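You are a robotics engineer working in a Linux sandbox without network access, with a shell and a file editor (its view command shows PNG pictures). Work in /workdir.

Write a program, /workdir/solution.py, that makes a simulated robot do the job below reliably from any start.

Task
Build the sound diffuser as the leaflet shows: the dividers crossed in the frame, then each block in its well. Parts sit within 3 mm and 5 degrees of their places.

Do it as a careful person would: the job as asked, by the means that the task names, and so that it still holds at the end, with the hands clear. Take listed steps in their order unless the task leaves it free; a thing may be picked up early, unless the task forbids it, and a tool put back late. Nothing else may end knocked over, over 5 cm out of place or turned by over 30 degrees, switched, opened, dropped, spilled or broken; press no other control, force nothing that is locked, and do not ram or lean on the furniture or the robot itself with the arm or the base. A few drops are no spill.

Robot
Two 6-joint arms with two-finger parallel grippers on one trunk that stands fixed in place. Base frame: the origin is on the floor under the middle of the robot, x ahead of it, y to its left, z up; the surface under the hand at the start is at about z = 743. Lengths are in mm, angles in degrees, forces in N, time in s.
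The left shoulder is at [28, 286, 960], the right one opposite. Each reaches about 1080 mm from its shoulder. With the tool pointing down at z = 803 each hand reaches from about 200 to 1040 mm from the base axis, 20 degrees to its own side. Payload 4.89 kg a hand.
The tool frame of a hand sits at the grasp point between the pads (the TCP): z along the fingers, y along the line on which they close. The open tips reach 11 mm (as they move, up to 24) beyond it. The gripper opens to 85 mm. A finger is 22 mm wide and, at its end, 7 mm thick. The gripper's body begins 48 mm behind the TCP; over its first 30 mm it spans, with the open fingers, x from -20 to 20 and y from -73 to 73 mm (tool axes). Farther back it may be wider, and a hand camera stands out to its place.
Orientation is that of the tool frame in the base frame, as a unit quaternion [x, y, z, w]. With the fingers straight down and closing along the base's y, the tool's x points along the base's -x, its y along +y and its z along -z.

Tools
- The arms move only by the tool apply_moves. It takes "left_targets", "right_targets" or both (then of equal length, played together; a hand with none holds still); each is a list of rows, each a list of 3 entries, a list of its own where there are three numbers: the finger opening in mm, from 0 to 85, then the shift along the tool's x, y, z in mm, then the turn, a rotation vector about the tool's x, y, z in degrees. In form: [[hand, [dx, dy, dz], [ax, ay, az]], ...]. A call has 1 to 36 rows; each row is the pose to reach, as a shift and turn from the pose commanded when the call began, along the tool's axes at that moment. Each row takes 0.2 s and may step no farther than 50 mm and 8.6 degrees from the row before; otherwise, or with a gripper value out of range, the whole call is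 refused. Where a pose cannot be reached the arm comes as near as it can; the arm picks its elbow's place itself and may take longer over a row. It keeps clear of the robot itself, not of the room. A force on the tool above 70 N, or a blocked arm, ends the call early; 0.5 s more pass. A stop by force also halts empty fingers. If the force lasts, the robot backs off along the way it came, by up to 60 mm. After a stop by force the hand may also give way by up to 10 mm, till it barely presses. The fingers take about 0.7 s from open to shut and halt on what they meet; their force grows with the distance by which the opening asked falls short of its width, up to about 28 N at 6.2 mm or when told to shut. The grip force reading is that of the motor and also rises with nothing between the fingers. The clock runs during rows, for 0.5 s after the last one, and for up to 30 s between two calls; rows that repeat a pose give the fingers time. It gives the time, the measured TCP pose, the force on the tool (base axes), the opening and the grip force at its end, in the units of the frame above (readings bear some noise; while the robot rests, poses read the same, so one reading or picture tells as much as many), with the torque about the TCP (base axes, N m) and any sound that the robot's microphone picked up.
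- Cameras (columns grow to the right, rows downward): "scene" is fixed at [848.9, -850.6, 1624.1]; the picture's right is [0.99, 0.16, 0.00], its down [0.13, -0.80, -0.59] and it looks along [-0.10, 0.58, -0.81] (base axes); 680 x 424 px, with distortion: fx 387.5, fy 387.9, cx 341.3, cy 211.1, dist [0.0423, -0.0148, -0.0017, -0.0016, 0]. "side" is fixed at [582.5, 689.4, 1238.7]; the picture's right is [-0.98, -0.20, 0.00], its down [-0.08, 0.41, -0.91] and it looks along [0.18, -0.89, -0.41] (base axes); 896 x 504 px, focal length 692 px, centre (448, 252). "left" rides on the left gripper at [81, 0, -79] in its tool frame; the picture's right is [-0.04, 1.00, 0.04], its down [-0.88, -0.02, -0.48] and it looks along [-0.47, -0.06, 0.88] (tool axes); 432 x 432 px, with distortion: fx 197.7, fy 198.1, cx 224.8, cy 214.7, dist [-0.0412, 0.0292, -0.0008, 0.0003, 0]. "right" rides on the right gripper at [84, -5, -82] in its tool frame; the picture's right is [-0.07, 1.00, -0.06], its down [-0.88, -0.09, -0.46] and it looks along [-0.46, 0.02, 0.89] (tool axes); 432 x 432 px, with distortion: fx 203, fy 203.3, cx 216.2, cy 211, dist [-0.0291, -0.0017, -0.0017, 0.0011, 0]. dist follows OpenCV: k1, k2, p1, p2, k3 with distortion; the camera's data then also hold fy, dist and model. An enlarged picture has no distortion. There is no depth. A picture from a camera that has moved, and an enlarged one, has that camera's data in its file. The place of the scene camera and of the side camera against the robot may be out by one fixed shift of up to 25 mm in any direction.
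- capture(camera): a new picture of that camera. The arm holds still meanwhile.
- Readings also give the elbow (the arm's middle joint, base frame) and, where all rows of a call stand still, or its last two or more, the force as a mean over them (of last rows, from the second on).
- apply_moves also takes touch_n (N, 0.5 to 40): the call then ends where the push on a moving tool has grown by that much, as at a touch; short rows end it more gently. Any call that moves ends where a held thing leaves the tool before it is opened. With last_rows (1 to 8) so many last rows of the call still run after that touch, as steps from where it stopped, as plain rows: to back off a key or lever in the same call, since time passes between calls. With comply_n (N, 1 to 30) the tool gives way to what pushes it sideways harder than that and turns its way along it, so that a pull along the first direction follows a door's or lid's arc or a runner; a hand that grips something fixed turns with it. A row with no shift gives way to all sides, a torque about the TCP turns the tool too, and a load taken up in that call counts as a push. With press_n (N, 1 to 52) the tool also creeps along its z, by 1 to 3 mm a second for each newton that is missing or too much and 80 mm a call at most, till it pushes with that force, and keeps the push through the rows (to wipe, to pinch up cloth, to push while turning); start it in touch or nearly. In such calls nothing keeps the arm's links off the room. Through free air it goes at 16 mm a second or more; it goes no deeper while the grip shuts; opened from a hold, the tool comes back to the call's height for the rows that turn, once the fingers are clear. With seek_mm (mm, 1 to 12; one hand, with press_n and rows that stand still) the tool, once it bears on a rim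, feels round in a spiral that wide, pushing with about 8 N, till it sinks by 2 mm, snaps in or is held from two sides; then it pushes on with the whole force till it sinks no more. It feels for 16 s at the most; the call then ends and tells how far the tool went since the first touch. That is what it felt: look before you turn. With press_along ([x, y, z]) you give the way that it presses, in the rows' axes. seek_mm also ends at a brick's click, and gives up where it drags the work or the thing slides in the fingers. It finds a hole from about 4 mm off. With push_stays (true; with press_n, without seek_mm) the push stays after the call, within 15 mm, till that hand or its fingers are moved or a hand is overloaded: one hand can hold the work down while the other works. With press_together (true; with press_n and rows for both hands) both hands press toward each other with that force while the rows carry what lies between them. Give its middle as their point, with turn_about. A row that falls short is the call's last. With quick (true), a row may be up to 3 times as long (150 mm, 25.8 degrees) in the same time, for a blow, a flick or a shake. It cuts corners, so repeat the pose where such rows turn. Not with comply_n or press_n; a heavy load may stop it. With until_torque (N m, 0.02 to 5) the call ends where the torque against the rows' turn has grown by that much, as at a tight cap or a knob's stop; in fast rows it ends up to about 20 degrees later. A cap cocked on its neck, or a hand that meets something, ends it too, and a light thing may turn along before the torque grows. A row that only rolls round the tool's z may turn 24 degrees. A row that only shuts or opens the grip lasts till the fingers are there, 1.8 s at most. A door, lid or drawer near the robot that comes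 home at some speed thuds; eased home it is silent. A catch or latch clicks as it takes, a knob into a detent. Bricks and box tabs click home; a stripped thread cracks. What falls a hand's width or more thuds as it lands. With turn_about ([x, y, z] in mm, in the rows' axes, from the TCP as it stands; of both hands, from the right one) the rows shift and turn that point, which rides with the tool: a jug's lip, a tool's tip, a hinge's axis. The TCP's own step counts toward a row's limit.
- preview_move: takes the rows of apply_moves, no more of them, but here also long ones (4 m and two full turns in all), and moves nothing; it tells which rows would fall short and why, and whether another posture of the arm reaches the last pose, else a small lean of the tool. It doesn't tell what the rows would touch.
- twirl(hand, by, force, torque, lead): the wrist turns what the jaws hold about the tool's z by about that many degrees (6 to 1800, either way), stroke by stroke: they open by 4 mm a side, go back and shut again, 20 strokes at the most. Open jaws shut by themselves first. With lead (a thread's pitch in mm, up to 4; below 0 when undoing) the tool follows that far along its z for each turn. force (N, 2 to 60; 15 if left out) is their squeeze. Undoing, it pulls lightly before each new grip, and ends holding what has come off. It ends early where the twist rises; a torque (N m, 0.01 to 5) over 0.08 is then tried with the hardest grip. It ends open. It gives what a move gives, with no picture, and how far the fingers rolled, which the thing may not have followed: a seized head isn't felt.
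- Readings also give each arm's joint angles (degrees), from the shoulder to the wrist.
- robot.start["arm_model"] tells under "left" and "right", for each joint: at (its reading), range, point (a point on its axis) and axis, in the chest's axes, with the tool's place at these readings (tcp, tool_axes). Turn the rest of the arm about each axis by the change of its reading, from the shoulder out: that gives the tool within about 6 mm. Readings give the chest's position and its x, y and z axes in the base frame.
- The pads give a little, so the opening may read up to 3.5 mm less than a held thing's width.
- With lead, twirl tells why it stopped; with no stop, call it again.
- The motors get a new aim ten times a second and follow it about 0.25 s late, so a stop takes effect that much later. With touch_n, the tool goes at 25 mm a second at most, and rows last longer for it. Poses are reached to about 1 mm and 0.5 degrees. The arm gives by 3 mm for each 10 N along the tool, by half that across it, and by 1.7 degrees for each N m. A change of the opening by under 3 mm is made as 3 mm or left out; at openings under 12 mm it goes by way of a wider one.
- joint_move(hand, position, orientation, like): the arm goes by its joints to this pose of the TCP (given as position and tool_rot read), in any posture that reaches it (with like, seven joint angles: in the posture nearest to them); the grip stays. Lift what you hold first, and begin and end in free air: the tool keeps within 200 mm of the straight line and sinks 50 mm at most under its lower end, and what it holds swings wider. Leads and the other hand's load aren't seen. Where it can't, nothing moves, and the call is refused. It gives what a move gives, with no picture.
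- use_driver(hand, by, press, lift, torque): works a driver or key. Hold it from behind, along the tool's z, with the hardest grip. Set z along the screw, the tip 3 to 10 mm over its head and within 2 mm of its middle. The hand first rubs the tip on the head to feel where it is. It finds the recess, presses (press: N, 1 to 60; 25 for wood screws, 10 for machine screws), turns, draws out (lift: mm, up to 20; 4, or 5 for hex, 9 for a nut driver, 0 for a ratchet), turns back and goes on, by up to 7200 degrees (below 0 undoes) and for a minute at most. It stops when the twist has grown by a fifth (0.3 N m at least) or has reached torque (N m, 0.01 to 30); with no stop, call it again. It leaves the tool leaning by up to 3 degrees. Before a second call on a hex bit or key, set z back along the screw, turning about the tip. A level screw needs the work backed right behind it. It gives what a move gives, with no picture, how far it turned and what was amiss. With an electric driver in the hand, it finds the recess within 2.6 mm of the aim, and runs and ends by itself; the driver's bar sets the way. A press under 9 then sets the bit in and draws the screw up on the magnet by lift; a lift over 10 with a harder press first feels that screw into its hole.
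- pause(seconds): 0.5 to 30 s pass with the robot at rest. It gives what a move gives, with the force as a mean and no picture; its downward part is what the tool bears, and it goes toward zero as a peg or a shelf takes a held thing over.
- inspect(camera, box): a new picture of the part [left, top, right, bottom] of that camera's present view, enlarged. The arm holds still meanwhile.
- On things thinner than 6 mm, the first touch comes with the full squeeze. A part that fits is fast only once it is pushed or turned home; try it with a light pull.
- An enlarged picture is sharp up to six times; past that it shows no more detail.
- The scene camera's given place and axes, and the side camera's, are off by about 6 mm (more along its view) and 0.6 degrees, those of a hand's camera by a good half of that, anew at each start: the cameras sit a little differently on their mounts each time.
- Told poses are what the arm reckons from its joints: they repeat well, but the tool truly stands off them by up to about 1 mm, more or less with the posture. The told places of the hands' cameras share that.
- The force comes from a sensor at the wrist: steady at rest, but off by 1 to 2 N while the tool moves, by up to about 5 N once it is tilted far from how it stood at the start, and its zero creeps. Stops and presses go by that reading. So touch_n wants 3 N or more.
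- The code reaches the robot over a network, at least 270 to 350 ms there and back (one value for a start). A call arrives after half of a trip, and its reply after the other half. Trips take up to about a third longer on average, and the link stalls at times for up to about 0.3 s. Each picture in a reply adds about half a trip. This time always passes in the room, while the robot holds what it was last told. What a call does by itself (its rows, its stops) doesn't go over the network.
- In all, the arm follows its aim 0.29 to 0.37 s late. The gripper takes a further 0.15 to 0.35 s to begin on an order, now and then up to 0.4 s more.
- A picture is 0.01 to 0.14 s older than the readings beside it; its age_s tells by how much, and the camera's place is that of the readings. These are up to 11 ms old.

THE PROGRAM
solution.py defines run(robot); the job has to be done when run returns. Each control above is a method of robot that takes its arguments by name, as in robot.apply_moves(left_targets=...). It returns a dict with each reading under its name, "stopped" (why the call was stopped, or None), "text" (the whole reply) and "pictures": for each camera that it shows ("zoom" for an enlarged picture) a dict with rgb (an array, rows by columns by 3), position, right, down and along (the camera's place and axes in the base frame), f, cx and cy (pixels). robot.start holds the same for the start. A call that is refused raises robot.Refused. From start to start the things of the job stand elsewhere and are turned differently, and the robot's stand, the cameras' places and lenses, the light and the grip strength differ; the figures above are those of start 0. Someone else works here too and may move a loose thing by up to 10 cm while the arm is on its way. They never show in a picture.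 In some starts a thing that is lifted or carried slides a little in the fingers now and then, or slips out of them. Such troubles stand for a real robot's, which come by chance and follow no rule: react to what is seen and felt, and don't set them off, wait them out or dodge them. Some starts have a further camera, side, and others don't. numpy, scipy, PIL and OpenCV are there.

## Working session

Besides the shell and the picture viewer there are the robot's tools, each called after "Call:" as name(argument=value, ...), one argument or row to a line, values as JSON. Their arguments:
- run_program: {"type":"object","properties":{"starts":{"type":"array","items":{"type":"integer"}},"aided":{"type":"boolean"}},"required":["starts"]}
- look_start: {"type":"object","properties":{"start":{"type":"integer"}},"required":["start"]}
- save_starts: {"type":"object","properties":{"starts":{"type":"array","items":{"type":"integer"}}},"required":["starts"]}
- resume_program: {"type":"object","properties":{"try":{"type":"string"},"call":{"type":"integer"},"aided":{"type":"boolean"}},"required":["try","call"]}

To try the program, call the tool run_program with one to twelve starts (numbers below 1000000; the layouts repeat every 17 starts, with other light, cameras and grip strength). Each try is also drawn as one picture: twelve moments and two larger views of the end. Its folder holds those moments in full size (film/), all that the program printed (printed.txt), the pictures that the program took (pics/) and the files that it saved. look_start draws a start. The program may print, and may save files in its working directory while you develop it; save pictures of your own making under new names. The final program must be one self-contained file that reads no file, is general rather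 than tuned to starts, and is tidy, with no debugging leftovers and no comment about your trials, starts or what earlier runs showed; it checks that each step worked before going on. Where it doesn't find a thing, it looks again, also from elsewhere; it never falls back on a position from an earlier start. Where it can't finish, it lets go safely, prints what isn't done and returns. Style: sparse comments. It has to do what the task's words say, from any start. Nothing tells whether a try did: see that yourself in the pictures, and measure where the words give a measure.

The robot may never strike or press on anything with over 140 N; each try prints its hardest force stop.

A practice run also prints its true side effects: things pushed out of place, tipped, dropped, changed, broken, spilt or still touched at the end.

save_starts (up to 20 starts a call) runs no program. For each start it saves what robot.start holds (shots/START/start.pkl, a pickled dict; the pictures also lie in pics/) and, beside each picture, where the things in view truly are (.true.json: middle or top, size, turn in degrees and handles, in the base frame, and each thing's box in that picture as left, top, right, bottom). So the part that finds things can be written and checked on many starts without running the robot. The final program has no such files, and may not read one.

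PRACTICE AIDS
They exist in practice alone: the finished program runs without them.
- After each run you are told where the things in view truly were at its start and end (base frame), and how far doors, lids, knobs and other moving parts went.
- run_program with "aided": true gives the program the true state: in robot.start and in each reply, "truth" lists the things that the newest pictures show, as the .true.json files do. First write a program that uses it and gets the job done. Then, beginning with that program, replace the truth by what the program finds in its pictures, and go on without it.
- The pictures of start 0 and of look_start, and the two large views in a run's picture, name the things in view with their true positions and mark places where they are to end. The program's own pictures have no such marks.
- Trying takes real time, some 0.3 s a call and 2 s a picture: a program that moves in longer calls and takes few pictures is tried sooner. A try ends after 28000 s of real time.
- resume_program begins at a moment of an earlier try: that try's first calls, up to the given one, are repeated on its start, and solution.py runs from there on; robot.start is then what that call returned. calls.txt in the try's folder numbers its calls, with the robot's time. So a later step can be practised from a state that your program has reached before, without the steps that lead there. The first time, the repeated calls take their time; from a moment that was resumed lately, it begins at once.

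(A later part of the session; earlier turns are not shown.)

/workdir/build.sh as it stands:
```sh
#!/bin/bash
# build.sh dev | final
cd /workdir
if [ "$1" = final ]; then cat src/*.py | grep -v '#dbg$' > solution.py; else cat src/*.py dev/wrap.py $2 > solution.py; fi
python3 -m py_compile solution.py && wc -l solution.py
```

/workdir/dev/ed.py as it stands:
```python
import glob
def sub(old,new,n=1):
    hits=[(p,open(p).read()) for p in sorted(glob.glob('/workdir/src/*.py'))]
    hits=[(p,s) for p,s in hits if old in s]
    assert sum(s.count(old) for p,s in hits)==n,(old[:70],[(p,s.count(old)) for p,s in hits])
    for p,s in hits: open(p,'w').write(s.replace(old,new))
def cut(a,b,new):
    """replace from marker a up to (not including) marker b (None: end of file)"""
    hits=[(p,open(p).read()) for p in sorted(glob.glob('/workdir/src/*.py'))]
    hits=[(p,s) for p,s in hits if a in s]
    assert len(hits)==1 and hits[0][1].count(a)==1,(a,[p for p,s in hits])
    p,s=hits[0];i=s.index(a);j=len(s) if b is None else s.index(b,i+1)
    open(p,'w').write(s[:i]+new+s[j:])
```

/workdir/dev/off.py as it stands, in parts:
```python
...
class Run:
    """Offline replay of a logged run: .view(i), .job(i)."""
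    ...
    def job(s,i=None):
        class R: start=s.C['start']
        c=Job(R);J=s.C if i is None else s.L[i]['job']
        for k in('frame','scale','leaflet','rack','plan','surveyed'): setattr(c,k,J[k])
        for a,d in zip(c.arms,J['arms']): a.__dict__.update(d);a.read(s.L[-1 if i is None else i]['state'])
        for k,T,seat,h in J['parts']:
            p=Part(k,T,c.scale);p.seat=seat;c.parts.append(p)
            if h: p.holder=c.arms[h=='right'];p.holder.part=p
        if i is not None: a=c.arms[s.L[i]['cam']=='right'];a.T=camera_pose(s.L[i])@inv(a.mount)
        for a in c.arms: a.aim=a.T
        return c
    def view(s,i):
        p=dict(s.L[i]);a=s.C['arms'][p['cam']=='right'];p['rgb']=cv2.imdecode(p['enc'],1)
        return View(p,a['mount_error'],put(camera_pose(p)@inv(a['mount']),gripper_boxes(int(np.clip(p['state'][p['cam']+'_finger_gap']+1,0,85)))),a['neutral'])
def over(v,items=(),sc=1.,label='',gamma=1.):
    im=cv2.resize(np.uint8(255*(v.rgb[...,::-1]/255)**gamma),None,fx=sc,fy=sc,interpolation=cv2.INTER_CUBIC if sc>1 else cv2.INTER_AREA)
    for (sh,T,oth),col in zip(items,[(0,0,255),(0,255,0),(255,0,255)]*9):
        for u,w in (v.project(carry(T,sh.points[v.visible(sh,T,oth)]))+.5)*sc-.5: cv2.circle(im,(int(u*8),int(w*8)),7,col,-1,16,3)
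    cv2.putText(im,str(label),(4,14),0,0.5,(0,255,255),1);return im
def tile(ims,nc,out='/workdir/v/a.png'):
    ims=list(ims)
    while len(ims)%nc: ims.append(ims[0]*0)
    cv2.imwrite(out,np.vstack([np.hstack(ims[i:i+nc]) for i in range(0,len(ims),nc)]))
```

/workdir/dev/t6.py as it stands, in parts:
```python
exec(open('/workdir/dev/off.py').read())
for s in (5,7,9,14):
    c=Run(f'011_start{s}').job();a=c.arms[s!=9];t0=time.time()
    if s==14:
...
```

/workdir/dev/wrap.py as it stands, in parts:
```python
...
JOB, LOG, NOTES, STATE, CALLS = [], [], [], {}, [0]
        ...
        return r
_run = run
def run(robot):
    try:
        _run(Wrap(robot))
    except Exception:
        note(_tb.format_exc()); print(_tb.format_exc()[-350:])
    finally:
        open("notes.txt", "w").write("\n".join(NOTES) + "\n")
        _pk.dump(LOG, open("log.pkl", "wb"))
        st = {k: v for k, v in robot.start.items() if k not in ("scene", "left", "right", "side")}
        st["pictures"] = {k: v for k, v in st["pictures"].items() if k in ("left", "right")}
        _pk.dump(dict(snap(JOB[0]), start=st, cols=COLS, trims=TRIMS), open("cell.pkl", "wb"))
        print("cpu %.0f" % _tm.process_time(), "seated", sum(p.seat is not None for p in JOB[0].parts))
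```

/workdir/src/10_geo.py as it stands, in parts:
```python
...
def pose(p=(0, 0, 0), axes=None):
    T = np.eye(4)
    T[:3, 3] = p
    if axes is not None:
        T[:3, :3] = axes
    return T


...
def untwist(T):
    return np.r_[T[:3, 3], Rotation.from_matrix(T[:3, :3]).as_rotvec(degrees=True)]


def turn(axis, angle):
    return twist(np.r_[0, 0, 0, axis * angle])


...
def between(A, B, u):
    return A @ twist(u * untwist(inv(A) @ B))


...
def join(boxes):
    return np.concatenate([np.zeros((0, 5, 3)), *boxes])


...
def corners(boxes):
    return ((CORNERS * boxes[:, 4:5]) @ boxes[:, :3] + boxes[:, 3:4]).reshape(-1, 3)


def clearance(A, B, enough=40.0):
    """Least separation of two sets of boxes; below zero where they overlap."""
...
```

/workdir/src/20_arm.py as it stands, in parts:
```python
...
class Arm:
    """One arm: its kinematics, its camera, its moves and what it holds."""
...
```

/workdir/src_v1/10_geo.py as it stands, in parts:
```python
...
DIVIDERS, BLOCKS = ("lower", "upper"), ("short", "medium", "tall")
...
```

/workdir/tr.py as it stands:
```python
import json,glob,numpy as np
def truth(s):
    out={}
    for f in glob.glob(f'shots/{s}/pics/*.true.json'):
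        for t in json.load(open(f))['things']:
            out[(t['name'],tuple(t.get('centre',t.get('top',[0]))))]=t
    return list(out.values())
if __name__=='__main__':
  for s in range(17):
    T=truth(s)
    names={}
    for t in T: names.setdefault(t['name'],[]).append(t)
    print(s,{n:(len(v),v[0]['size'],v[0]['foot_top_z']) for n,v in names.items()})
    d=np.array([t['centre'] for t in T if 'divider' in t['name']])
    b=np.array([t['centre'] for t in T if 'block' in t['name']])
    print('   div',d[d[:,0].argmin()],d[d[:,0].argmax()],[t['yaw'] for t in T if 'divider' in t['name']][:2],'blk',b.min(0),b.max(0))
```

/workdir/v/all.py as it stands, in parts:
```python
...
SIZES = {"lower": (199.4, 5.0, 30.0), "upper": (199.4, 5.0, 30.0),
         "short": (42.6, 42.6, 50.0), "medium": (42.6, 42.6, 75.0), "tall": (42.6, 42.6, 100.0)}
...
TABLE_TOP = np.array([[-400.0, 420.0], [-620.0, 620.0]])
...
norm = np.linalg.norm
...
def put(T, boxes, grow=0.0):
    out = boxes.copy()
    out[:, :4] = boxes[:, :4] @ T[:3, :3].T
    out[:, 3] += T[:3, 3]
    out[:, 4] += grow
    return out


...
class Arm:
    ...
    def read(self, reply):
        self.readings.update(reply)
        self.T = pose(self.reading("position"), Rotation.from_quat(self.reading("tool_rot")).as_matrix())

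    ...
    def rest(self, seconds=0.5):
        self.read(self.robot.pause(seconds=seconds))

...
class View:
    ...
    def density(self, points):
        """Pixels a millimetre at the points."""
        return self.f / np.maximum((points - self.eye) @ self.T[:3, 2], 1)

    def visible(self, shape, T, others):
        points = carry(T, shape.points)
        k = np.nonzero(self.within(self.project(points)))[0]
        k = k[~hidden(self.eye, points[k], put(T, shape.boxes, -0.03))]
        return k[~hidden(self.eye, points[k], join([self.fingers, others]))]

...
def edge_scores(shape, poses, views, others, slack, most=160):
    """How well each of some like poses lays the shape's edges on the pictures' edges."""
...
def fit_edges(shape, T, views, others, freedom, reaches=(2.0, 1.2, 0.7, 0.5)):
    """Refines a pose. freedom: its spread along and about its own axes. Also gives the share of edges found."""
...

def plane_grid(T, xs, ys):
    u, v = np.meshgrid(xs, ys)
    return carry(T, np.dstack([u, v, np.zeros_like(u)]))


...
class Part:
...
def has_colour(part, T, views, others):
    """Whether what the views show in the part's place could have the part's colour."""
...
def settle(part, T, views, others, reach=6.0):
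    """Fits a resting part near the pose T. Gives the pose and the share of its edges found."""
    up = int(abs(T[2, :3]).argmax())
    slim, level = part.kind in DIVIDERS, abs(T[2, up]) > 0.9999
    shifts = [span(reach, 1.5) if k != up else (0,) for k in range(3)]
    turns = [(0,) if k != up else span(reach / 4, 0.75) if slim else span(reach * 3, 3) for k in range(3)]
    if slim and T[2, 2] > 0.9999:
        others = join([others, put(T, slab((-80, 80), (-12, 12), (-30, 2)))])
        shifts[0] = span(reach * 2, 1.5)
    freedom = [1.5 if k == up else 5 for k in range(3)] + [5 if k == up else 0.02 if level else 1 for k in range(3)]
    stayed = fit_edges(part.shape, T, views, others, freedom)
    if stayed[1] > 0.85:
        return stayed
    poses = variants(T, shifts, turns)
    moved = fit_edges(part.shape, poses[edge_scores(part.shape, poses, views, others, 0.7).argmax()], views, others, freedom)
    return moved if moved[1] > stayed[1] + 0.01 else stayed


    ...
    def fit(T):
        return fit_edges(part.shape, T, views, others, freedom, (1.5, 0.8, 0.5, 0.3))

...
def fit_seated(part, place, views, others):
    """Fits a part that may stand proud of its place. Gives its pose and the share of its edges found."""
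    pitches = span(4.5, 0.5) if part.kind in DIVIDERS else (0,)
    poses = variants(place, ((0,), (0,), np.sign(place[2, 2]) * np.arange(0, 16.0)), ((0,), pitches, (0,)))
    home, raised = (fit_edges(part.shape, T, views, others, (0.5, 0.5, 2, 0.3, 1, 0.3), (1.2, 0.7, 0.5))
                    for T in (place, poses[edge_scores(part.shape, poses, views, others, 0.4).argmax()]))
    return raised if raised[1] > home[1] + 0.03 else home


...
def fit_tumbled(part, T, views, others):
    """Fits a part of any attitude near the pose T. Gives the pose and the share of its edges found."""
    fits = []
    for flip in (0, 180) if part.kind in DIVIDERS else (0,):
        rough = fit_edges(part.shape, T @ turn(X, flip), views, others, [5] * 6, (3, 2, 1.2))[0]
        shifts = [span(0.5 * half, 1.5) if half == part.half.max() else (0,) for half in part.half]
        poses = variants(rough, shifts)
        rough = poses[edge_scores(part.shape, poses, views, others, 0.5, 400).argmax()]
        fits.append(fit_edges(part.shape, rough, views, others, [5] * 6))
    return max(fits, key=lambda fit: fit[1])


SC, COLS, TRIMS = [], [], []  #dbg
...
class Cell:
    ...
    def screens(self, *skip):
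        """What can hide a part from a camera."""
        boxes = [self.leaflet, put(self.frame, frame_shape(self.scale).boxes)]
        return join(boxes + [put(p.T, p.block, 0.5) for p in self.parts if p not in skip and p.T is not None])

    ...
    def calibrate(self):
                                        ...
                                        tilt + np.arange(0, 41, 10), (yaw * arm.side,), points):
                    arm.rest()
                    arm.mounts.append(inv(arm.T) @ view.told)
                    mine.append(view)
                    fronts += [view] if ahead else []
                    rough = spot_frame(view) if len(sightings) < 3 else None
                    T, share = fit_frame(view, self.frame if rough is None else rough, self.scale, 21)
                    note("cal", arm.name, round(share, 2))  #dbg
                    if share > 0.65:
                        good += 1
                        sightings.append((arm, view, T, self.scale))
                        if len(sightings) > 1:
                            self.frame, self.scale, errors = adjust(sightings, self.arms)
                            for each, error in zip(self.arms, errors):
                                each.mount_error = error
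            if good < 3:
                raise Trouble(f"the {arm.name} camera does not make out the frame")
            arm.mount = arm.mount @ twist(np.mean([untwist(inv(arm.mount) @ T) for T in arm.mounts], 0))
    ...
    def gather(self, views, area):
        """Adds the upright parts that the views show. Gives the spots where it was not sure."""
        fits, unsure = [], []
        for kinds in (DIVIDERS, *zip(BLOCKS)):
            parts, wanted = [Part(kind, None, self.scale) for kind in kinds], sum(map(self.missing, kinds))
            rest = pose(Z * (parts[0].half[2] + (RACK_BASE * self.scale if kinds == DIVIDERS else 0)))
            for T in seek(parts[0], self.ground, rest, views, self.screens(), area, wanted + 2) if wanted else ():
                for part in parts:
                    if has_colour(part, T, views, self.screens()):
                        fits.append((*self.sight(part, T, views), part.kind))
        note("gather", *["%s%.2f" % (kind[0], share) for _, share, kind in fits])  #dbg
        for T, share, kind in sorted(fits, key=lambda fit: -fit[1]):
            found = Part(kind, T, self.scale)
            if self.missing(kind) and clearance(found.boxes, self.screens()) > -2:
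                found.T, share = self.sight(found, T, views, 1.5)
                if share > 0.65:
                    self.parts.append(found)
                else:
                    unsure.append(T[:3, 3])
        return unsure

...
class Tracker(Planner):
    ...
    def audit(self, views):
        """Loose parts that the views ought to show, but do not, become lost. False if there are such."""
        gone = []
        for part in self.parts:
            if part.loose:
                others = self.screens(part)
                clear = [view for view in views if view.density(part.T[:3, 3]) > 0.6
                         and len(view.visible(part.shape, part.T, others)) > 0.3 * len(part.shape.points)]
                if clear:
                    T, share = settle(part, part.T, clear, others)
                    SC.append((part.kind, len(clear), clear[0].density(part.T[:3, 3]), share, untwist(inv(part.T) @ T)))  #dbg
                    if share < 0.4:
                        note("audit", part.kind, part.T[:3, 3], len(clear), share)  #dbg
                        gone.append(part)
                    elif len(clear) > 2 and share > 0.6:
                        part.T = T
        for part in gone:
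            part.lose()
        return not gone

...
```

```bash
cd /workdir && cat > dev/t8.py <<'E'
exec(open('/workdir/dev/off.py').read())
rng=np.random.default_rng(0);R=[]
def m(p,T,v,o):
    T,s=settle(p,T,[v],o);COLS.append((0,0,np.nan,np.nan,np.nan));has_colour(p,T,[v],o)
    return [s,edge_scores(p.shape,T[None],[v],o,0,999)[0],*COLS[-1][2:]]
for s in (1,6,8,10,11,12,15):
    r=Run(f'011_start{s}');n=[i for i,l in enumerate(r.L) if l['job']['surveyed']][0];c=r.job(n);V=[r.view(i) for i in range(1,n)]
    for v in V:
        for p in c.parts:
            o=c.screens(p);d=v.density(p.T[:3,3])
            if d>0.55 and len(v.visible(p.shape,p.T,o))>0.3*len(p.shape.points):
                F=pose(turn(Z,rng.uniform(0,360))[:3,0]*rng.uniform(40,100))@p.T
                R.append((list(SIZES).index(p.kind),d,*m(p,p.T,v,o),*(m(p,F,v,c.screens()) if clearance(put(F,p.block),c.screens())>10 else [np.nan]*5)))
R=np.array(R)
for k in range(5):
    m=R[R[:,0]==k];print(list(SIZES)[k],len(m))
    for j,n in enumerate(('share','score','red','yel','light')): print('  ',n,np.nanpercentile(m[:,2+j],(0,3,50,100)),np.nanpercentile(m[:,7+j],(0,50,90,97)))
E
python3 dev/t8.py
```

```text
lower 140
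   share [0.56 0.68 0.86 0.99] [0.   0.37 0.54 0.62]
   score [0.55 0.61 0.73 0.85] [-0.    0.09  0.3   0.43]
   red [-0.34 -0.33 -0.22 -0.11] [-0.01  0.    0.18  0.22]
   yel [-0.42 -0.35 -0.28 -0.2 ] [-0.02 -0.    0.16  0.17]
   light [-1.52 -1.25 -0.7   0.03] [-0.75  0.03  0.23  0.28]
upper 128
   share [0.49 0.54 0.94 1.  ] [0.   0.39 0.52 0.67]
   score [0.26 0.53 0.7  0.97] [0.   0.05 0.43 0.49]
   red [-0.04 -0.03  0.03  0.11] [-0.01 -0.    0.12  0.14]
   yel [-0.03 -0.02  0.04  0.12] [-0.01 -0.    0.16  0.27]
   light [-0.68 -0.53 -0.23  0.44] [-0.37  0.03  0.18  0.19]
short 141
   share [0.41 0.53 0.76 0.94] [0.   0.2  0.31 0.39]
   score [0.58 0.66 0.79 0.94] [-0.1   0.02  0.11  0.15]
   red [-0.05 -0.02  0.06  0.14] [-0.01 -0.    0.01  0.01]
   yel [-0.03 -0.01  0.19  0.32] [-0.01 -0.    0.01  0.1 ]
   light [-0.56 -0.49  0.1   0.49] [-0.8  -0.08  0.02  0.1 ]
medium 119
   share [0.61 0.71 0.84 1.  ] [0.   0.23 0.42 0.55]
   score [0.64 0.76 0.84 0.93] [-0.11  0.03  0.15  0.18]
   red [0.26 0.31 0.47 0.58] [-0.01 -0.    0.01  0.02]
   yel [0.16 0.21 0.38 0.98] [-0.01 -0.    0.01  0.02]
   light [-1.23 -1.16 -0.52 -0.04] [-0.54 -0.18 -0.    0.05]
tall 135
   share [0.55 0.73 0.85 1.  ] [0.   0.24 0.38 0.42]
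   score [0.51 0.66 0.82 0.93] [-0.18  0.03  0.21  0.25]
   red [0.11 0.12 0.21 0.35] [-0.01 -0.    0.01  0.13]
   yel [0.   0.03 0.12 0.28] [-0.01 -0.    0.01  0.09]
   light [-1.72 -1.59 -1.13 -0.36] [-1.07 -0.12 -0.02  0.03]
```

```bash
cd /workdir && cat > /tmp/e4.py <<'E'
exec(open('/workdir/dev/ed.py').read())
sub('def plane_grid(','''def match_edges(shape, T, views, others, *settings):
    """Refines a pose, and rates it from 0 to 1 by how many of the edges are there and how strong they are."""
    T, share = fit_edges(shape, T, views, others, *settings)
    return T, (share + edge_scores(shape, T[None], views, others, 0, 999)[0]) / 2


def plane_grid(''')
sub('''    stayed = fit_edges(part.shape, T, views, others, freedom)
    if stayed[1] > 0.85:''','''    stayed = match_edges(part.shape, T, views, others, freedom)
    if stayed[1] > 0.82 and not slim:''')
sub('moved = fit_edges(part.shape, poses[edge','moved = match_edges(part.shape, poses[edge')
sub('return moved if moved[1] > stayed[1] + 0.01 else stayed','return max(stayed, moved, key=lambda fit: fit[1])')
sub('fits.append(fit_edges(part.shape, rough','fits.append(match_edges(part.shape, rough')
sub('home, raised = (fit_edges(','home, raised = (match_edges(')
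sub('"""Fits a resting part near the pose T. Gives the pose and the share of its edges found."""','"""Fits a resting part near the pose T. Gives the pose and its rating."""')
sub('near the pose T. Gives the pose and the share of its edges found."""','near the pose T. Gives the pose and its rating."""')
sub('proud of its place. Gives its pose and the share of its edges found."""','proud of its place. Gives the pose and its rating."""')
sub('''                    if share < 0.4:
''','''                    if share < 0.43:
''')
sub('''                found.T, share = self.sight(found, T, views, 1.5)
''','''                found.T, share = self.sight(found, T, views, 1.5)
                COLS.append(("G", kind, found.T, share))  #dbg
''')
E
python3 /tmp/e4.py
cat > dev/t9.py <<'E'
exec(open('/workdir/dev/off.py').read())
note=lambda *a:None
for d in sys.argv[1:]:
    r=Run(d);s=int(d.split('start')[1]);n=[i for i,l in enumerate(r.L) if l['job']['plan']]
    if not n: continue
    n=n[0];c=r.job(n);V=[r.view(i) for i in range(1,n-2)];P=c.parts;c.parts=[];c.rack=join([]);COLS.clear();A=[]
    s0=c.sight
    def sight(p,T,v,reach=6.):
        o=s0(p,T,v,reach)
        if reach==6: A.append((p.kind,*o))
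        return o
    c.sight=sight
    c.gather(V,TABLE_TOP)
    ok=lambda k,T:any(p.kind==k and norm(p.T[:3,3]-T[:3,3])<3 for p in P)
    print(d,len(c.parts),sum(ok(p.kind,p.T) for p in c.parts),'true',np.sort([x[3] for x in COLS if x[0]=='G' and ok(*x[1:3])])[:4],'false',*['%s%.2f'%(k[0],x) for x,k in sorted([(x,k) for k,T,x in A if not ok(k,T)])[::-1][:4]])
E
python3 dev/t9.py 011_start{1,6,8,10,11,12,14,15} 010_start{0,2,16}
```

```text
011_start1 18 18 true [0.68 0.71 0.74 0.76] false u0.48 m0.42 s0.32 s0.29
011_start6 14 14 true [0.73 0.74 0.75 0.77] false l0.63 l0.56 l0.54 l0.43
011_start8 18 18 true [0.71 0.73 0.73 0.75] false m0.56 m0.55 u0.51 u0.47
011_start10 17 17 true [0.7  0.71 0.72 0.75] false u0.60 u0.43 s0.35 t0.28
011_start11 18 18 true [0.66 0.69 0.73 0.73] false m0.57 u0.40 s0.34 s0.25
011_start12 18 17 true [0.7  0.73 0.75 0.75] false s0.70 u0.47 u0.44 t0.42
011_start14 17 17 true [0.68 0.69 0.7  0.75] false u0.50 m0.42 u0.42 m0.30
011_start15 17 16 true [0.68 0.7  0.72 0.72] false s0.67 u0.57 t0.55 m0.51
010_start0 18 18 true [0.76 0.77 0.77 0.78] false u0.55 u0.48 t0.46 s0.38
010_start2 18 18 true [0.73 0.74 0.75 0.75] false u0.48 l0.43 t0.38 t0.35
```

```bash
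cd /workdir && cat >> dev/t9.py <<'E'
    for p in c.parts:
        if not ok(p.kind,p.T): print('   ',p.kind,p.T[:3,3],min(((norm(q.T[:3,3]-p.T[:3,3]),q.kind,q.T[:3,3]) for q in P)),min((norm(t['centre']-p.T[:3,3]),t['centre']) for t in truth(s)))
E
python3 dev/t9.py 011_start{12,15}
cat > dev/drop.py <<'E'

_play, RNG, DROPS = Arm.play, [], [0]
def play(self, poses, opening=None, **options):
    poses = list(poses)
    if not RNG: RNG.append(np.random.default_rng(int(abs(self.robot.start["left_position"][0]) * 10) + SEED))
    r = RNG[0]
    if "truth" in self.robot.start and self.part is not None and opening is None and "touch_n" not in options and len(poses) > 5 \
            and self.part.failures < 1 and DROPS[0] < MAXDROP and r.random() < PDROP[self.part.kind in BLOCKS]:
        k = int(r.integers(2, len(poses) - 1)); DROPS[0] += 1
        _play(self, poses[:k], opening, **options)
        note("DROP", self.part.kind, untwist(self.T @ self.hold), "height", corners(put(self.T @ self.hold, self.part.block))[:, 2].min() - JOB[0].table)
        _play(self, [between(self.aim, poses[k], u) for u in (0.25, 0.5, 0.75, 1)], self.gap + 10)
        _play(self, [self.aim] * 3, 0); self.rest()
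        return "the held thing left the tool"
    return _play(self, poses, opening, **options)
Arm.play = play
SEED, MAXDROP, PDROP = 0, 6, (0.13, 0.12)
E
./build.sh dev dev/drop.py; sed -i 's/def snap(c):\n//' dev/wrap.py
```

```text
011_start12 18 17 true [0.7  0.73 0.75 0.75] false s0.70 u0.47 u0.44 t0.42
    short [ 586.54 -414.76  772.25] (np.float64(134.1614309371187), 'tall', array([ 617.14, -286.13,  794.97])) (np.float64(2.8281506745718823), [585.0, -414.0, 770.0])
011_start15 17 16 true [0.68 0.7  0.72 0.72] false s0.67 u0.57 t0.55 m0.51
    short [ 853.02 -330.2   756.08] (np.float64(79.68359113940815), 'tall', array([ 907.91, -382.89,  779.78])) (np.float64(1.0961450131848516), [853.0, -330.0, 755.0])
2005 solution.py
```

```bash
cd /workdir && python3 - <<'E'
exec(open('/workdir/dev/ed.py').read())
sub('''                if share > 0.65:
                    self.parts.append''','''                if share > 0.63:
                    self.parts.append''')
E
sed -i 's/cols=COLS, trims=TRIMS/sc=SC/; s/^_run = run/_run = run\n_print = print\ndef print(*a):\n    if "trying again" not in str(a[0]): _print(*a)/' dev/wrap.py; ./build.sh dev dev/drop.py
```

```text
2008 solution.py
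```

Call:
run_program(
  starts=[5,7,9,13,14,16],
  aided=true,
)

```text
start 5: the program ran to its end; ended at 941 s after 587 calls; force stops 0; side effects: none; picture: runs/012_start5/film.png
truly, at the start (base frame, mm): upper divider middle [618.0, 451.0, 767.0], turned -80.0 degrees; upper divider middle [672.0, 471.0, 767.0], turned -78.0 degrees; upper divider middle [711.0, 473.0, 767.0], turned -78.0 degrees; lower divider middle [750.0, 476.0, 767.0], turned -78.0 degrees; lower divider middle [786.0, 490.0, 767.0], turned -78.0 degrees; lower divider middle [835.0, 499.0, 767.0], turned -78.0 degrees; short block middle [983.0, -161.0, 771.0], turned 80.0 degrees; short block middle [931.0, 66.0, 771.0], turned 140.0 degrees; short block middle [782.0, -234.0, 771.0], turned -105.0 degrees; short block middle [873.0, -36.0, 771.0], turned 64.0 degrees; medium block middle [757.0, 18.0, 784.0], turned -164.0 degrees; medium block middle [875.0, -246.0, 784.0], turned 86.0 degrees; medium block middle [886.0, -112.0, 784.0], turned -165.0 degrees; medium block middle [532.0, 22.0, 784.0], turned 172.0 degrees; tall block middle [1052.0, 38.0, 796.0], turned -31.0 degrees; tall block middle [540.0, 162.0, 796.0], turned 62.0 degrees
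truly, at the end (base frame, mm): upper divider middle [792.0, 164.0, 770.0], turned -168.0 degrees; upper divider middle [771.0, 260.0, 770.0], turned -168.0 degrees; upper divider middle [782.0, 212.0, 770.0], turned -168.0 degrees; lower divider middle [781.0, 212.0, 770.0], turned -78.0 degrees; lower divider middle [830.0, 223.0, 770.0], turned -78.0 degrees; lower divider middle [733.0, 202.0, 770.0], turned -78.0 degrees; short block middle [741.0, 279.0, 780.0], turned 12.0 degrees; short block middle [821.0, 145.0, 780.0], turned -168.0 degrees; short block middle [714.0, 173.0, 780.0], turned -78.0 degrees; short block middle [849.0, 252.0, 780.0], turned 102.0 degrees; medium block middle [870.0, 155.0, 793.0], turned -168.0 degrees; medium block middle [763.0, 182.0, 793.0], turned 12.0 degrees; medium block middle [704.0, 220.0, 793.0], turned -78.0 degrees; medium block middle [790.0, 290.0, 793.0], turned -167.0 degrees; tall block middle [1052.0, 38.0, 796.0], turned -31.0 degrees; tall block middle [811.0, 194.0, 806.0], turned 12.0 degrees
Not done: 1 tall block(s) not in place.
cpu 76 seated 17

start 7: the program ran to its end; ended at 1524 s after 568 calls; force stops 0; side effects: none; picture: runs/012_start7/film.png
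truly, at the start (base frame, mm): upper divider middle [661.0, 407.0, 752.0], turned -82.0 degrees; upper divider middle [698.0, 406.0, 752.0], turned -83.0 degrees; upper divider middle [734.0, 417.0, 752.0], turned -82.0 degrees; lower divider middle [771.0, 422.0, 752.0], turned -82.0 degrees; lower divider middle [808.0, 427.0, 752.0], turned -82.0 degrees; lower divider middle [844.0, 432.0, 752.0], turned -82.0 degrees; short block middle [830.0, -49.0, 755.0], turned 100.0 degrees; short block middle [1059.0, -133.0, 755.0], turned -98.0 degrees; short block middle [796.0, -305.0, 755.0], turned 164.0 degrees; short block middle [924.0, 6.0, 755.0], turned 135.0 degrees; medium block middle [684.0, -253.0, 768.0], turned 11.0 degrees; medium block middle [618.0, 29.0, 768.0], turned -152.0 degrees; medium block middle [764.0, -106.0, 768.0], turned -89.0 degrees; medium block middle [616.0, -75.0, 768.0], turned -116.0 degrees; tall block middle [926.0, 88.0, 780.0], turned -79.0 degrees; tall block middle [746.0, -33.0, 780.0], turned 128.0 degrees
truly, at the end (base frame, mm): upper divider middle [661.0, 407.0, 752.0], turned -82.0 degrees; upper divider middle [783.0, 151.0, 754.0], turned 7.0 degrees; upper divider middle [536.0, 27.0, 734.0], turned 48.0 degrees; lower divider middle [783.0, 151.0, 754.0], turned -82.0 degrees; lower divider middle [830.0, 158.0, 754.0], turned -82.0 degrees; lower divider middle [735.0, 145.0, 754.0], turned -82.0 degrees; short block middle [830.0, -49.0, 755.0], turned 100.0 degrees; short block middle [1059.0, -133.0, 755.0], turned -98.0 degrees; short block middle [796.0, -305.0, 755.0], turned 164.0 degrees; short block middle [924.0, 6.0, 755.0], turned 135.0 degrees; medium block middle [684.0, -253.0, 768.0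], turned 11.0 degrees; medium block middle [622.0, 27.0, 768.0], turned -151.0 degrees; medium block middle [764.0, -106.0, 768.0], turned -89.0 degrees; medium block middle [616.0, -75.0, 768.0], turned -116.0 degrees; tall block middle [926.0, 88.0, 780.0], turned -79.0 degrees; tall block middle [746.0, -33.0, 780.0], turned 128.0 degrees
Not done: 2 upper divider(s) not in place.
Not done: 4 short block(s) not in place.
Not done: 4 medium block(s) not in place.
Not done: 4 tall block(s) not in place.
cpu 561 seated 4

start 9: the program ran to its end; ended at 1410 s after 761 calls; force stops 0; side effects: none; picture: runs/012_start9/film.png
truly, at the start (base frame, mm): upper divider middle [674.0, 36.0, 767.0], turned -86.0 degrees; upper divider middle [713.0, 39.0, 767.0], turned -86.0 degrees; upper divider middle [751.0, 42.0, 767.0], turned -86.0 degrees; lower divider middle [790.0, 44.0, 767.0], turned -86.0 degrees; lower divider middle [815.0, 29.0, 767.0], turned -86.0 degrees; lower divider middle [868.0, 50.0, 767.0], turned -86.0 degrees; short block middle [895.0, -707.0, 771.0], turned 13.0 degrees; short block middle [722.0, -745.0, 771.0], turned 28.0 degrees; short block middle [950.0, -355.0, 771.0], turned -103.0 degrees; short block middle [687.0, -561.0, 771.0], turned 96.0 degrees; medium block middle [663.0, -467.0, 784.0], turned 122.0 degrees; medium block middle [619.0, -147.0, 784.0], turned -38.0 degrees; medium block middle [890.0, -488.0, 784.0], turned -92.0 degrees; medium block middle [1039.0, -677.0, 784.0], turned 90.0 degrees; tall block middle [518.0, -361.0, 796.0], turned 134.0 degrees; tall block middle [853.0, -585.0, 796.0], turned -11.0 degrees
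truly, at the end (base frame, mm): upper divider middle [781.0, -176.0, 770.0], turned -176.0 degrees; upper divider middle [788.0, -276.0, 770.0], turned -176.0 degrees; upper divider middle [785.0, -226.0, 770.0], turned -176.0 degrees; lower divider middle [784.0, -226.0, 770.0], turned -86.0 degrees; lower divider middle [834.0, -222.0, 770.0], turned -86.0 degrees; lower divider middle [735.0, -230.0, 770.0], turned -86.0 degrees; short block middle [711.0, -257.0, 780.0], turned 4.0 degrees; short block middle [754.0, -153.0, 780.0], turned 94.0 degrees; short block middle [858.0, -196.0, 780.0], turned -86.0 degrees; short block middle [814.0, -300.0, 780.0], turned 94.0 degrees; medium block middle [761.0, -253.0, 793.0], turned -176.0 degrees; medium block middle [804.0, -150.0, 793.0], turned -87.0 degrees; medium block middle [865.0, -297.0, 793.0], turned -86.0 degrees; medium block middle [708.0, -207.0, 793.0], turned 94.0 degrees; tall block middle [811.0, -250.0, 806.0], turned -176.0 degrees; tall block middle [853.0, -147.0, 806.0], turned 4.0 degrees
cpu 210 seated 18

start 13: the program ran to its end; ended at 1709 s after 695 calls; force stops 0; side effects: none; picture: runs/012_start13/film.png
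truly, at the start (base frame, mm): upper divider middle [768.0, 462.0, 752.0], turned -99.0 degrees; upper divider middle [806.0, 425.0, 752.0], turned -94.0 degrees; upper divider middle [864.0, 437.0, 752.0], turned -97.0 degrees; lower divider middle [891.0, 427.0, 752.0], turned -97.0 degrees; lower divider middle [943.0, 427.0, 752.0], turned -97.0 degrees; lower divider middle [983.0, 423.0, 752.0], turned -97.0 degrees; short block middle [878.0, -41.0, 756.0], turned 46.0 degrees; short block middle [791.0, -209.0, 756.0], turned 152.0 degrees; short block middle [595.0, 130.0, 756.0], turned -136.0 degrees; short block middle [1064.0, -115.0, 756.0], turned -90.0 degrees; medium block middle [581.0, -224.0, 769.0], turned 162.0 degrees; medium block middle [781.0, -81.0, 769.0], turned -52.0 degrees; medium block middle [955.0, 0.0, 769.0], turned 56.0 degrees; medium block middle [944.0, -231.0, 769.0], turned 142.0 degrees; tall block middle [699.0, -47.0, 782.0], turned 168.0 degrees; tall block middle [564.0, -23.0, 782.0], turned -28.0 degrees
truly, at the end (base frame, mm): upper divider middle [847.0, 167.0, 755.0], turned 173.0 degrees; upper divider middle [807.0, 425.0, 746.0], turned -97.0 degrees; upper divider middle [841.0, 116.0, 755.0], turned 173.0 degrees; lower divider middle [847.0, 167.0, 755.0], turned -97.0 degrees; lower divider middle [898.0, 161.0, 755.0], turned -97.0 degrees; lower divider middle [796.0, 173.0, 755.0], turned -97.0 degrees; short block middle [878.0, -41.0, 756.0], turned 46.0 degrees; short block middle [791.0, -209.0, 756.0], turned 152.0 degrees; short block middle [595.0, 130.0, 756.0], turned -136.0 degrees; short block middle [1064.0, -115.0, 756.0], turned -90.0 degrees; medium block middle [581.0, -224.0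, 769.0], turned 162.0 degrees; medium block middle [781.0, -81.0, 769.0], turned -52.0 degrees; medium block middle [955.0, 0.0, 769.0], turned 56.0 degrees; medium block middle [944.0, -231.0, 769.0], turned 142.0 degrees; tall block middle [699.0, -47.0, 782.0], turned 168.0 degrees; tall block middle [564.0, -23.0, 782.0], turned -28.0 degrees
Not done: 1 upper divider(s) not in place.
Not done: 4 short block(s) not in place.
Not done: 4 medium block(s) not in place.
Not done: 4 tall block(s) not in place.
cpu 584 seated 5

start 14: the program ran to its end; ended at 2093 s after 1032 calls; force stops 0; side effects: none; picture: runs/012_start14/film.png
truly, at the start (base frame, mm): upper divider middle [688.0, 322.0, 753.0], turned -84.0 degrees; upper divider middle [740.0, 338.0, 753.0], turned -86.0 degrees; upper divider middle [765.0, 334.0, 753.0], turned -86.0 degrees; lower divider middle [800.0, 352.0, 753.0], turned -87.0 degrees; lower divider middle [839.0, 329.0, 753.0], turned -85.0 degrees; lower divider middle [888.0, 349.0, 753.0], turned -86.0 degrees; short block middle [778.0, -187.0, 757.0], turned 173.0 degrees; short block middle [615.0, 81.0, 757.0], turned -65.0 degrees; short block middle [890.0, -195.0, 757.0], turned 75.0 degrees; short block middle [871.0, -75.0, 757.0], turned 66.0 degrees; medium block middle [1069.0, -369.0, 769.0], turned 29.0 degrees; medium block middle [966.0, 10.0, 769.0], turned 69.0 degrees; medium block middle [744.0, -91.0, 769.0], turned 133.0 degrees; medium block middle [850.0, -333.0, 769.0], turned -160.0 degrees; tall block middle [708.0, -332.0, 782.0], turned -35.0 degrees; tall block middle [880.0, -430.0, 782.0], turned -166.0 degrees
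truly, at the end (base frame, mm): upper divider middle [806.0, 120.0, 756.0], turned -176.0 degrees; upper divider middle [813.0, 25.0, 756.0], turned -176.0 degrees; upper divider middle [810.0, 72.0, 756.0], turned 4.0 degrees; lower divider middle [858.0, 76.0, 756.0], turned -86.0 degrees; lower divider middle [810.0, 72.0, 756.0], turned -86.0 degrees; lower divider middle [762.0, 69.0, 756.0], turned -86.0 degrees; short block middle [839.0, 3.0, 766.0], turned -176.0 degrees; short block middle [880.0, 102.0, 766.0], turned -86.0 degrees; short block middle [740.0, 43.0, 766.0], turned 94.0 degrees; short block middle [781.0, 142.0, 766.0], turned 94.0 degrees; medium block middle [887.0, 7.0, 778.0], turned 4.0 degrees; medium block middle [976.0, 22.0, 754.0], turned 66.0 degrees; medium block middle [828.0, 145.0, 778.0], turned -176.0 degrees; medium block middle [788.0, 47.0, 778.0], turned -176.0 degrees; tall block middle [784.0, 95.0, 791.0], turned 4.0 degrees; tall block middle [743.0, -5.0, 791.0], turned -176.0 degrees
Not done: 1 medium block(s) not in place.
cpu 370 seated 17

start 16: the program ran to its end; ended at 1202 s after 698 calls; force stops 0; side effects: none; picture: runs/012_start16/film.png
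truly, at the start (base frame, mm): upper divider middle [788.0, 257.0, 759.0], turned -103.0 degrees; upper divider middle [815.0, 259.0, 759.0], turned -103.0 degrees; upper divider middle [841.0, 238.0, 759.0], turned -105.0 degrees; lower divider middle [887.0, 226.0, 759.0], turned -102.0 degrees; lower divider middle [946.0, 221.0, 759.0], turned -103.0 degrees; lower divider middle [985.0, 212.0, 759.0], turned -103.0 degrees; short block middle [607.0, -6.0, 763.0], turned -47.0 degrees; short block middle [722.0, -311.0, 763.0], turned 81.0 degrees; short block middle [604.0, -395.0, 763.0], turned -75.0 degrees; short block middle [642.0, -500.0, 763.0], turned 83.0 degrees; medium block middle [730.0, -428.0, 777.0], turned -129.0 degrees; medium block middle [719.0, -172.0, 777.0], turned -125.0 degrees; medium block middle [557.0, -303.0, 777.0], turned 163.0 degrees; medium block middle [673.0, 66.0, 777.0], turned 28.0 degrees; tall block middle [940.0, -161.0, 790.0], turned -67.0 degrees; tall block middle [814.0, -215.0, 790.0], turned -148.0 degrees
truly, at the end (base frame, mm): upper divider middle [820.0, -27.0, 762.0], turned -13.0 degrees; upper divider middle [832.0, 23.0, 762.0], turned 167.0 degrees; upper divider middle [808.0, -78.0, 762.0], turned 167.0 degrees; lower divider middle [820.0, -27.0, 762.0], turned -103.0 degrees; lower divider middle [769.0, -15.0, 762.0], turned -103.0 degrees; lower divider middle [871.0, -39.0, 762.0], turned 77.0 degrees; short block middle [828.0, -109.0, 773.0], turned -103.0 degrees; short block middle [812.0, 56.0, 773.0], turned 77.0 degrees; short block middle [738.0, -35.0, 773.0], turned -13.0 degrees; short block middle [902.0, -19.0, 773.0], turned 77.0 degrees; medium block middle [750.0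, 16.0, 786.0], turned -103.0 degrees; medium block middle [863.0, 43.0, 786.0], turned -103.0 degrees; medium block middle [789.0, -47.0, 786.0], turned 167.0 degrees; medium block middle [879.0, -121.0, 786.0], turned -13.0 degrees; tall block middle [914.0, 31.0, 800.0], turned -103.0 degrees; tall block middle [840.0, -58.0, 800.0], turned 167.0 degrees
cpu 110 seated 18
```

```bash
cd /workdir; for s in 5 7 9 13 14 16; do echo "== $s"; grep -E "DROP|TROUBLE|search|audit|clearing|pressed|Error" runs/012_start$s/notes.txt | grep -v slipped | sed 's/  */ /g' | cut -d' ' -f4- | cut -c1-110 | head -28; done
```

```text
== 5
p254 DROP tall [741.49 175.92 916.99 -0.14 0.23 90.48] height 119.72
p254 TROUBLE the left arm was stopped on its way: the held thing left the tool
p259 search tall 0 170 5 0.81 [733.93 276.38 826.44 89.32 12.59 13.12]
== 7
p81 DROP upper [739.02 405.41 872.52 0.06 0.07 92.8 ] height 126.58
p81 TROUBLE the left arm was stopped on its way: the held thing left the tool
p86 search upper 0 170 5 0.53 [689.39 405.36 750.89 -0. 0. 97.75]
p91 search upper 0 137.31 5 0.51 [666.06 410.75 751.47 0. -0. 98.17]
p96 search upper 1 170 5 0.0 None
p101 search upper 2 170 5 0.5 [689.29 404. 751.12 0. -0. 97.76]
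p106 search upper 2 137.31 5 0.43 [666.15 409.52 750.79 118.29 135.67 0. ]
p111 search upper 3 170 5 0.0 None
p116 search upper 4 170 5 0.53 [754.32 390.51 752.42 0. -0. 97.99]
p121 search upper 4 137.31 5 0.0 None
p126 search upper 5 170 5 0.5 [792.81 456.2 760.16 14.96 -13.13 -81.55]
p131 search upper 5 137.31 5 0.0 None
p136 search upper 6 170 5 0.0 None
p140 DROP upper [ 783.34 151.08 839.03 0.65 -0.16 -172.26] height 92.38
p140 TROUBLE the left arm was stopped on its way: the held thing left the tool
p145 search upper 0 170 5 0.52 [775.46 152.68 783.01 -9.93 -0.83 7.51]
p150 search upper 0 137.31 5 0.41 [774.96 151.25 784.54 -11.85 179.45 -3.3 ]
p155 audit upper [754.32 390.51 752.42] 5 0.39
p155 search upper 1 170 5 0.42 [778.68 153.36 782.93 -11.72 178.89 -15.78]
p160 search upper 1 137.31 5 0.44 [767.92 149.2 782.65 1.03 0.27 7.56]
p165 search upper 2 170 5 0.5 [ 782.73 151.83 783.23 0.31 -6.23 -172.32]
p170 search upper 2 137.31 5 0.47 [775.19 151.41 786.01 -2.01 1.15 7.48]
p175 search upper 3 170 5 0.0 None
p180 search upper 4 170 5 0.0 None
search upper 5 170 5 0.49 [ 783.61 148.88 782.81 -1.44 20.63 -171.24]
search upper 5 137.31 5 0.58 [679.19 134.6 746.61 0. -0. 97.75]
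search upper 0 170 5 0.39 [ 721.11 376.42 751.81 -102.23 -148.15 0. ]
search upper 1 170 5 0.43 [ 721.98 376.98 750.14 -102.27 -148.12 0. ]
== 9
p96 DROP upper [ 788.6 -276.49 856.27 0.03 -0.13 4.37] height 94.83
p96 TROUBLE the right arm was stopped on its way: the held thing left the tool
p101 search upper 0 170 5 0.0 None
p106 search upper 1 170 5 0.0 None
p111 search upper 2 170 5 0.56 [ 786.85 -274.35 800.04 -6.19 178.88 -17.38]
p116 search upper 2 142.45 5 0.55 [ 786.53 -340.82 761.5 -0. -0. -176.15]
p119 TROUBLE the fingers did not close on a upper part
p124 search upper 0 170 5 0.52 [ 798.75 -276.08 798.93 -1.02 -0.02 3.97]
p129 search upper 0 142.45 5 0.69 [ 786.4 -339.7 769.76 -0. 0. 4.05]
p131 audit upper [ 786.4 -339.7 769.76] 2 0.36
p136 search upper 0 170 5 0.92 [ 785.37 -276.66 766.55 0. 0. 4. ]
p231 DROP medium [ 805.43 -149.69 830.43 0.09 0.25 3.85] height 45.97
p236 search medium 0 170 5 0.79 [ 805.63 -149.41 793.38 0. -0. 5.32]
DROP medium [1016.98 -575.7 917.69 1.59 4.23 109.55] height 131.65
TROUBLE the right arm was stopped on its way: the held thing left the tool
search medium 0 170 5 0.84 [1028.31 -685.17 766.85 66.36 73.65 73.65]
DROP tall [ 856.41 -145.65 910.52 -0.29 -0.17 94.04] height 113.2
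TROUBLE the right arm was stopped on its way: the held thing left the tool
search tall 0 170 5 0.82 [ 854.25 -146.53 806.06 -0. 0. 3.93]
DROP tall [ 715.66 -306.35 843.77 0.42 0.05 93.94] height 46.39
search tall 0 170 5 0.75 [ 715.49 -306.3 806.12 -0. 0. 4.21]
search tall 0 91.38 5 0.79 [ 715.49 -306.26 805.61 0.05 0.01 4.19]
DROP tall [1000.26 -458.31 893.76 -1.8 4.16 16.05] height 94.63
TROUBLE the right arm was stopped on its way: the held thing left the tool
search tall 0 170 5 0.84 [ 930.12 -476.54 766.98 61.44 80.29 80.29]
== 13
p24 DROP lower [911.02 204.87 837.15 0.14 -0.12 83.08] height 89.74
p24 TROUBLE the left arm was stopped on its way: the held thing left the tool
p29 search lower 0 170 5 0.8 [908.75 192.51 774.79 10.86 5.45 -96.62]
p88 DROP upper [869.32 288.96 836.82 -0.1 0.16 32.89] height 89.4
p88 TROUBLE the left arm was stopped on its way: the held thing left the tool
p93 search upper 0 170 5 0.46 [887.1 467.53 748.33 73.26 64.99 63.85]
p98 search upper 0 144.79 5 0.39 [881.14 416.68 747.75 74.09 65.54 63.92]
p103 search upper 1 170 5 0.42 [834.04 323.36 764.52 76.62 33.02 23.42]
p108 search upper 1 144.79 5 0.39 [ 829.61 319.33 764.7 -40.88 94.21 -119.41]
p113 search upper 2 170 5 0.59 [977.39 461.49 759.79 -15.06 -11.26 82.33]
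p118 search upper 2 144.79 5 0.5 [892.05 396.64 752.11 -0. -0. 83.27]
p120 audit upper [977.39 461.49 759.79] 2 0.39
p125 search upper 0 170 5 0.43 [878.56 398.83 748.75 66.22 58.92 67.38]
p130 search upper 0 144.79 5 0.44 [810.81 425.04 752.97 -0. 0. 85.84]
p135 search upper 1 170 5 0.47 [799.19 426.12 751.09 0. -0. 85.83]
p140 search upper 1 144.79 5 0.51 [798.42 424.92 753.46 0. -0. 85.92]
p145 search upper 2 170 5 0.0 None
p150 search upper 3 170 5 0.52 [1266.3 602.95 752.37 -0. -0. 82.97]
p155 search upper 3 144.79 5 0.33 [1323.31 653.1 761.49 18.39 -4.39 -81.63]
p160 search upper 4 170 5 0.43 [902.85 455.18 762.89 -10.2 -9.94 82.89]
p165 search upper 4 144.79 5 0.49 [799.13 431.61 753.32 -0. 0. 85.82]
p170 search upper 5 170 5 0.55 [799.62 424.59 752.18 0. 0. 85.85]
p175 search upper 5 144.79 5 0.46 [881.24 414.6 748.3 -53.37 60.09 -82.39]
p177 audit upper [799.62 424.59 752.18] 2 0.42
p182 search upper 0 170 5 0.44 [796.88 423.29 754.41 -0. 0. 84.99]
p187 search upper 0 144.79 5 0.5 [800.09 426.8 752.34 0. -0. 85.87]
search upper 1 170 5 0.52 [797.92 419.4 753.28 -0. 0. 85.88]
search upper 1 144.79 5 0.53 [798.09 426.01 754.41 0. 0. 85.9 ]
== 14
p156 DROP short [870.18 -75.65 859.56 0.19 -0.29 66.29] height 101.68
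p156 TROUBLE the right arm was stopped on its way: the held thing left the tool
p161 search short 0 170 5 0.76 [ 859.05 -134.43 757.75 -0. 0. 25.55]
p198 DROP medium [829. 145.52 825.63 -0.1 0.03 93.88] height 55.6
p203 search medium 0 170 5 0.78 [827.11 145.28 779.03 0. -0. 3.72]
p221 DROP medium [934.72 3.92 837.07 0.48 0.31 81.42] height 66.88
p221 TROUBLE the left arm was stopped on its way: the held thing left the tool
p226 search medium 0 170 5 0.0 None
p231 search medium 1 170 5 0.0 None
p236 search medium 2 170 5 0.22 [938. 36.1 793.39 -73.12 68.38 71.55]
p241 search medium 3 170 5 0.0 None
p246 search medium 4 170 5 0.0 None
p251 search medium 5 170 5 0.0 None
search medium 6 170 5 0.37 [972.63 23.51 792.48 -56.96 84.51 -90.59]
search medium 7 170 5 0.0 None
search medium 8 170 5 0.0 None
search medium 9 170 5 0.35 [973.69 20.83 794.25 -53.38 86.7 -84.88]
search medium 10 170 5 0.5 [976.24 22.28 759.93 -57.77 86.14 -87.31]
search medium 10 76.69 5 0.29 [960.31 28.28 794.3 -79.85 -51.42 51.59]
audit medium [976.24 22.28 759.93] 2 0.4
search medium 0 170 5 0.0 None
search medium 1 170 5 0.21 [ 964.89 -157.39 769.75 -0. 0. 38.94]
search medium 2 170 5 0.3 [ 959.58 28.4 794.46 -114.46 25.06 114.61]
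search medium 3 170 5 0.24 [933.97 89.67 797.24 -71.5 68.72 73.64]
search medium 4 170 5 0.0 None
search medium 5 170 5 0.22 [974.4 21.28 793.72 -63.25 90.19 -76.75]
search medium 6 170 5 0.4 [973.27 21.84 794.12 -56.27 86.12 -87.12]
search medium 7 170 5 0.0 None
== 16
p189 DROP medium [812.84 -37.97 910.44 0.13 -0.03 2.65] height 132.9
p189 TROUBLE the right arm was stopped on its way: the held thing left the tool
p194 search medium 0 170 5 0.0 None
p199 search medium 1 170 5 0.0 None
p204 search medium 2 170 5 0.84 [ 820.56 -46.09 817.93 -0.03 0.2 -179.08]
p250 DROP medium [ 770.52 -306.82 911.55 -0.22 0.1 86.13] height 133.96
p250 TROUBLE the right arm was stopped on its way: the held thing left the tool
p255 search medium 0 170 5 0.8 [ 766.27 -389.04 759.27 89.09 15.02 15.02]
```

```bash
cd /workdir && cat > dev/t10.py <<'E'
exec(open('/workdir/dev/off.py').read())
ims=[]
for a in sys.argv[1:]:
    d,*idx=a.split(':');r=Run(d)
    for i in idx: ims.append(over(r.view(int(i)),[],0.9,d[9:]+' '+i))
tile(ims,4)
E
python3 dev/t10.py 012_start7:83:85:142:144 012_start9:98:100 012_start13:90:92 012_start14:223:225 012_start16:191:193
```

```text
(no output)
```

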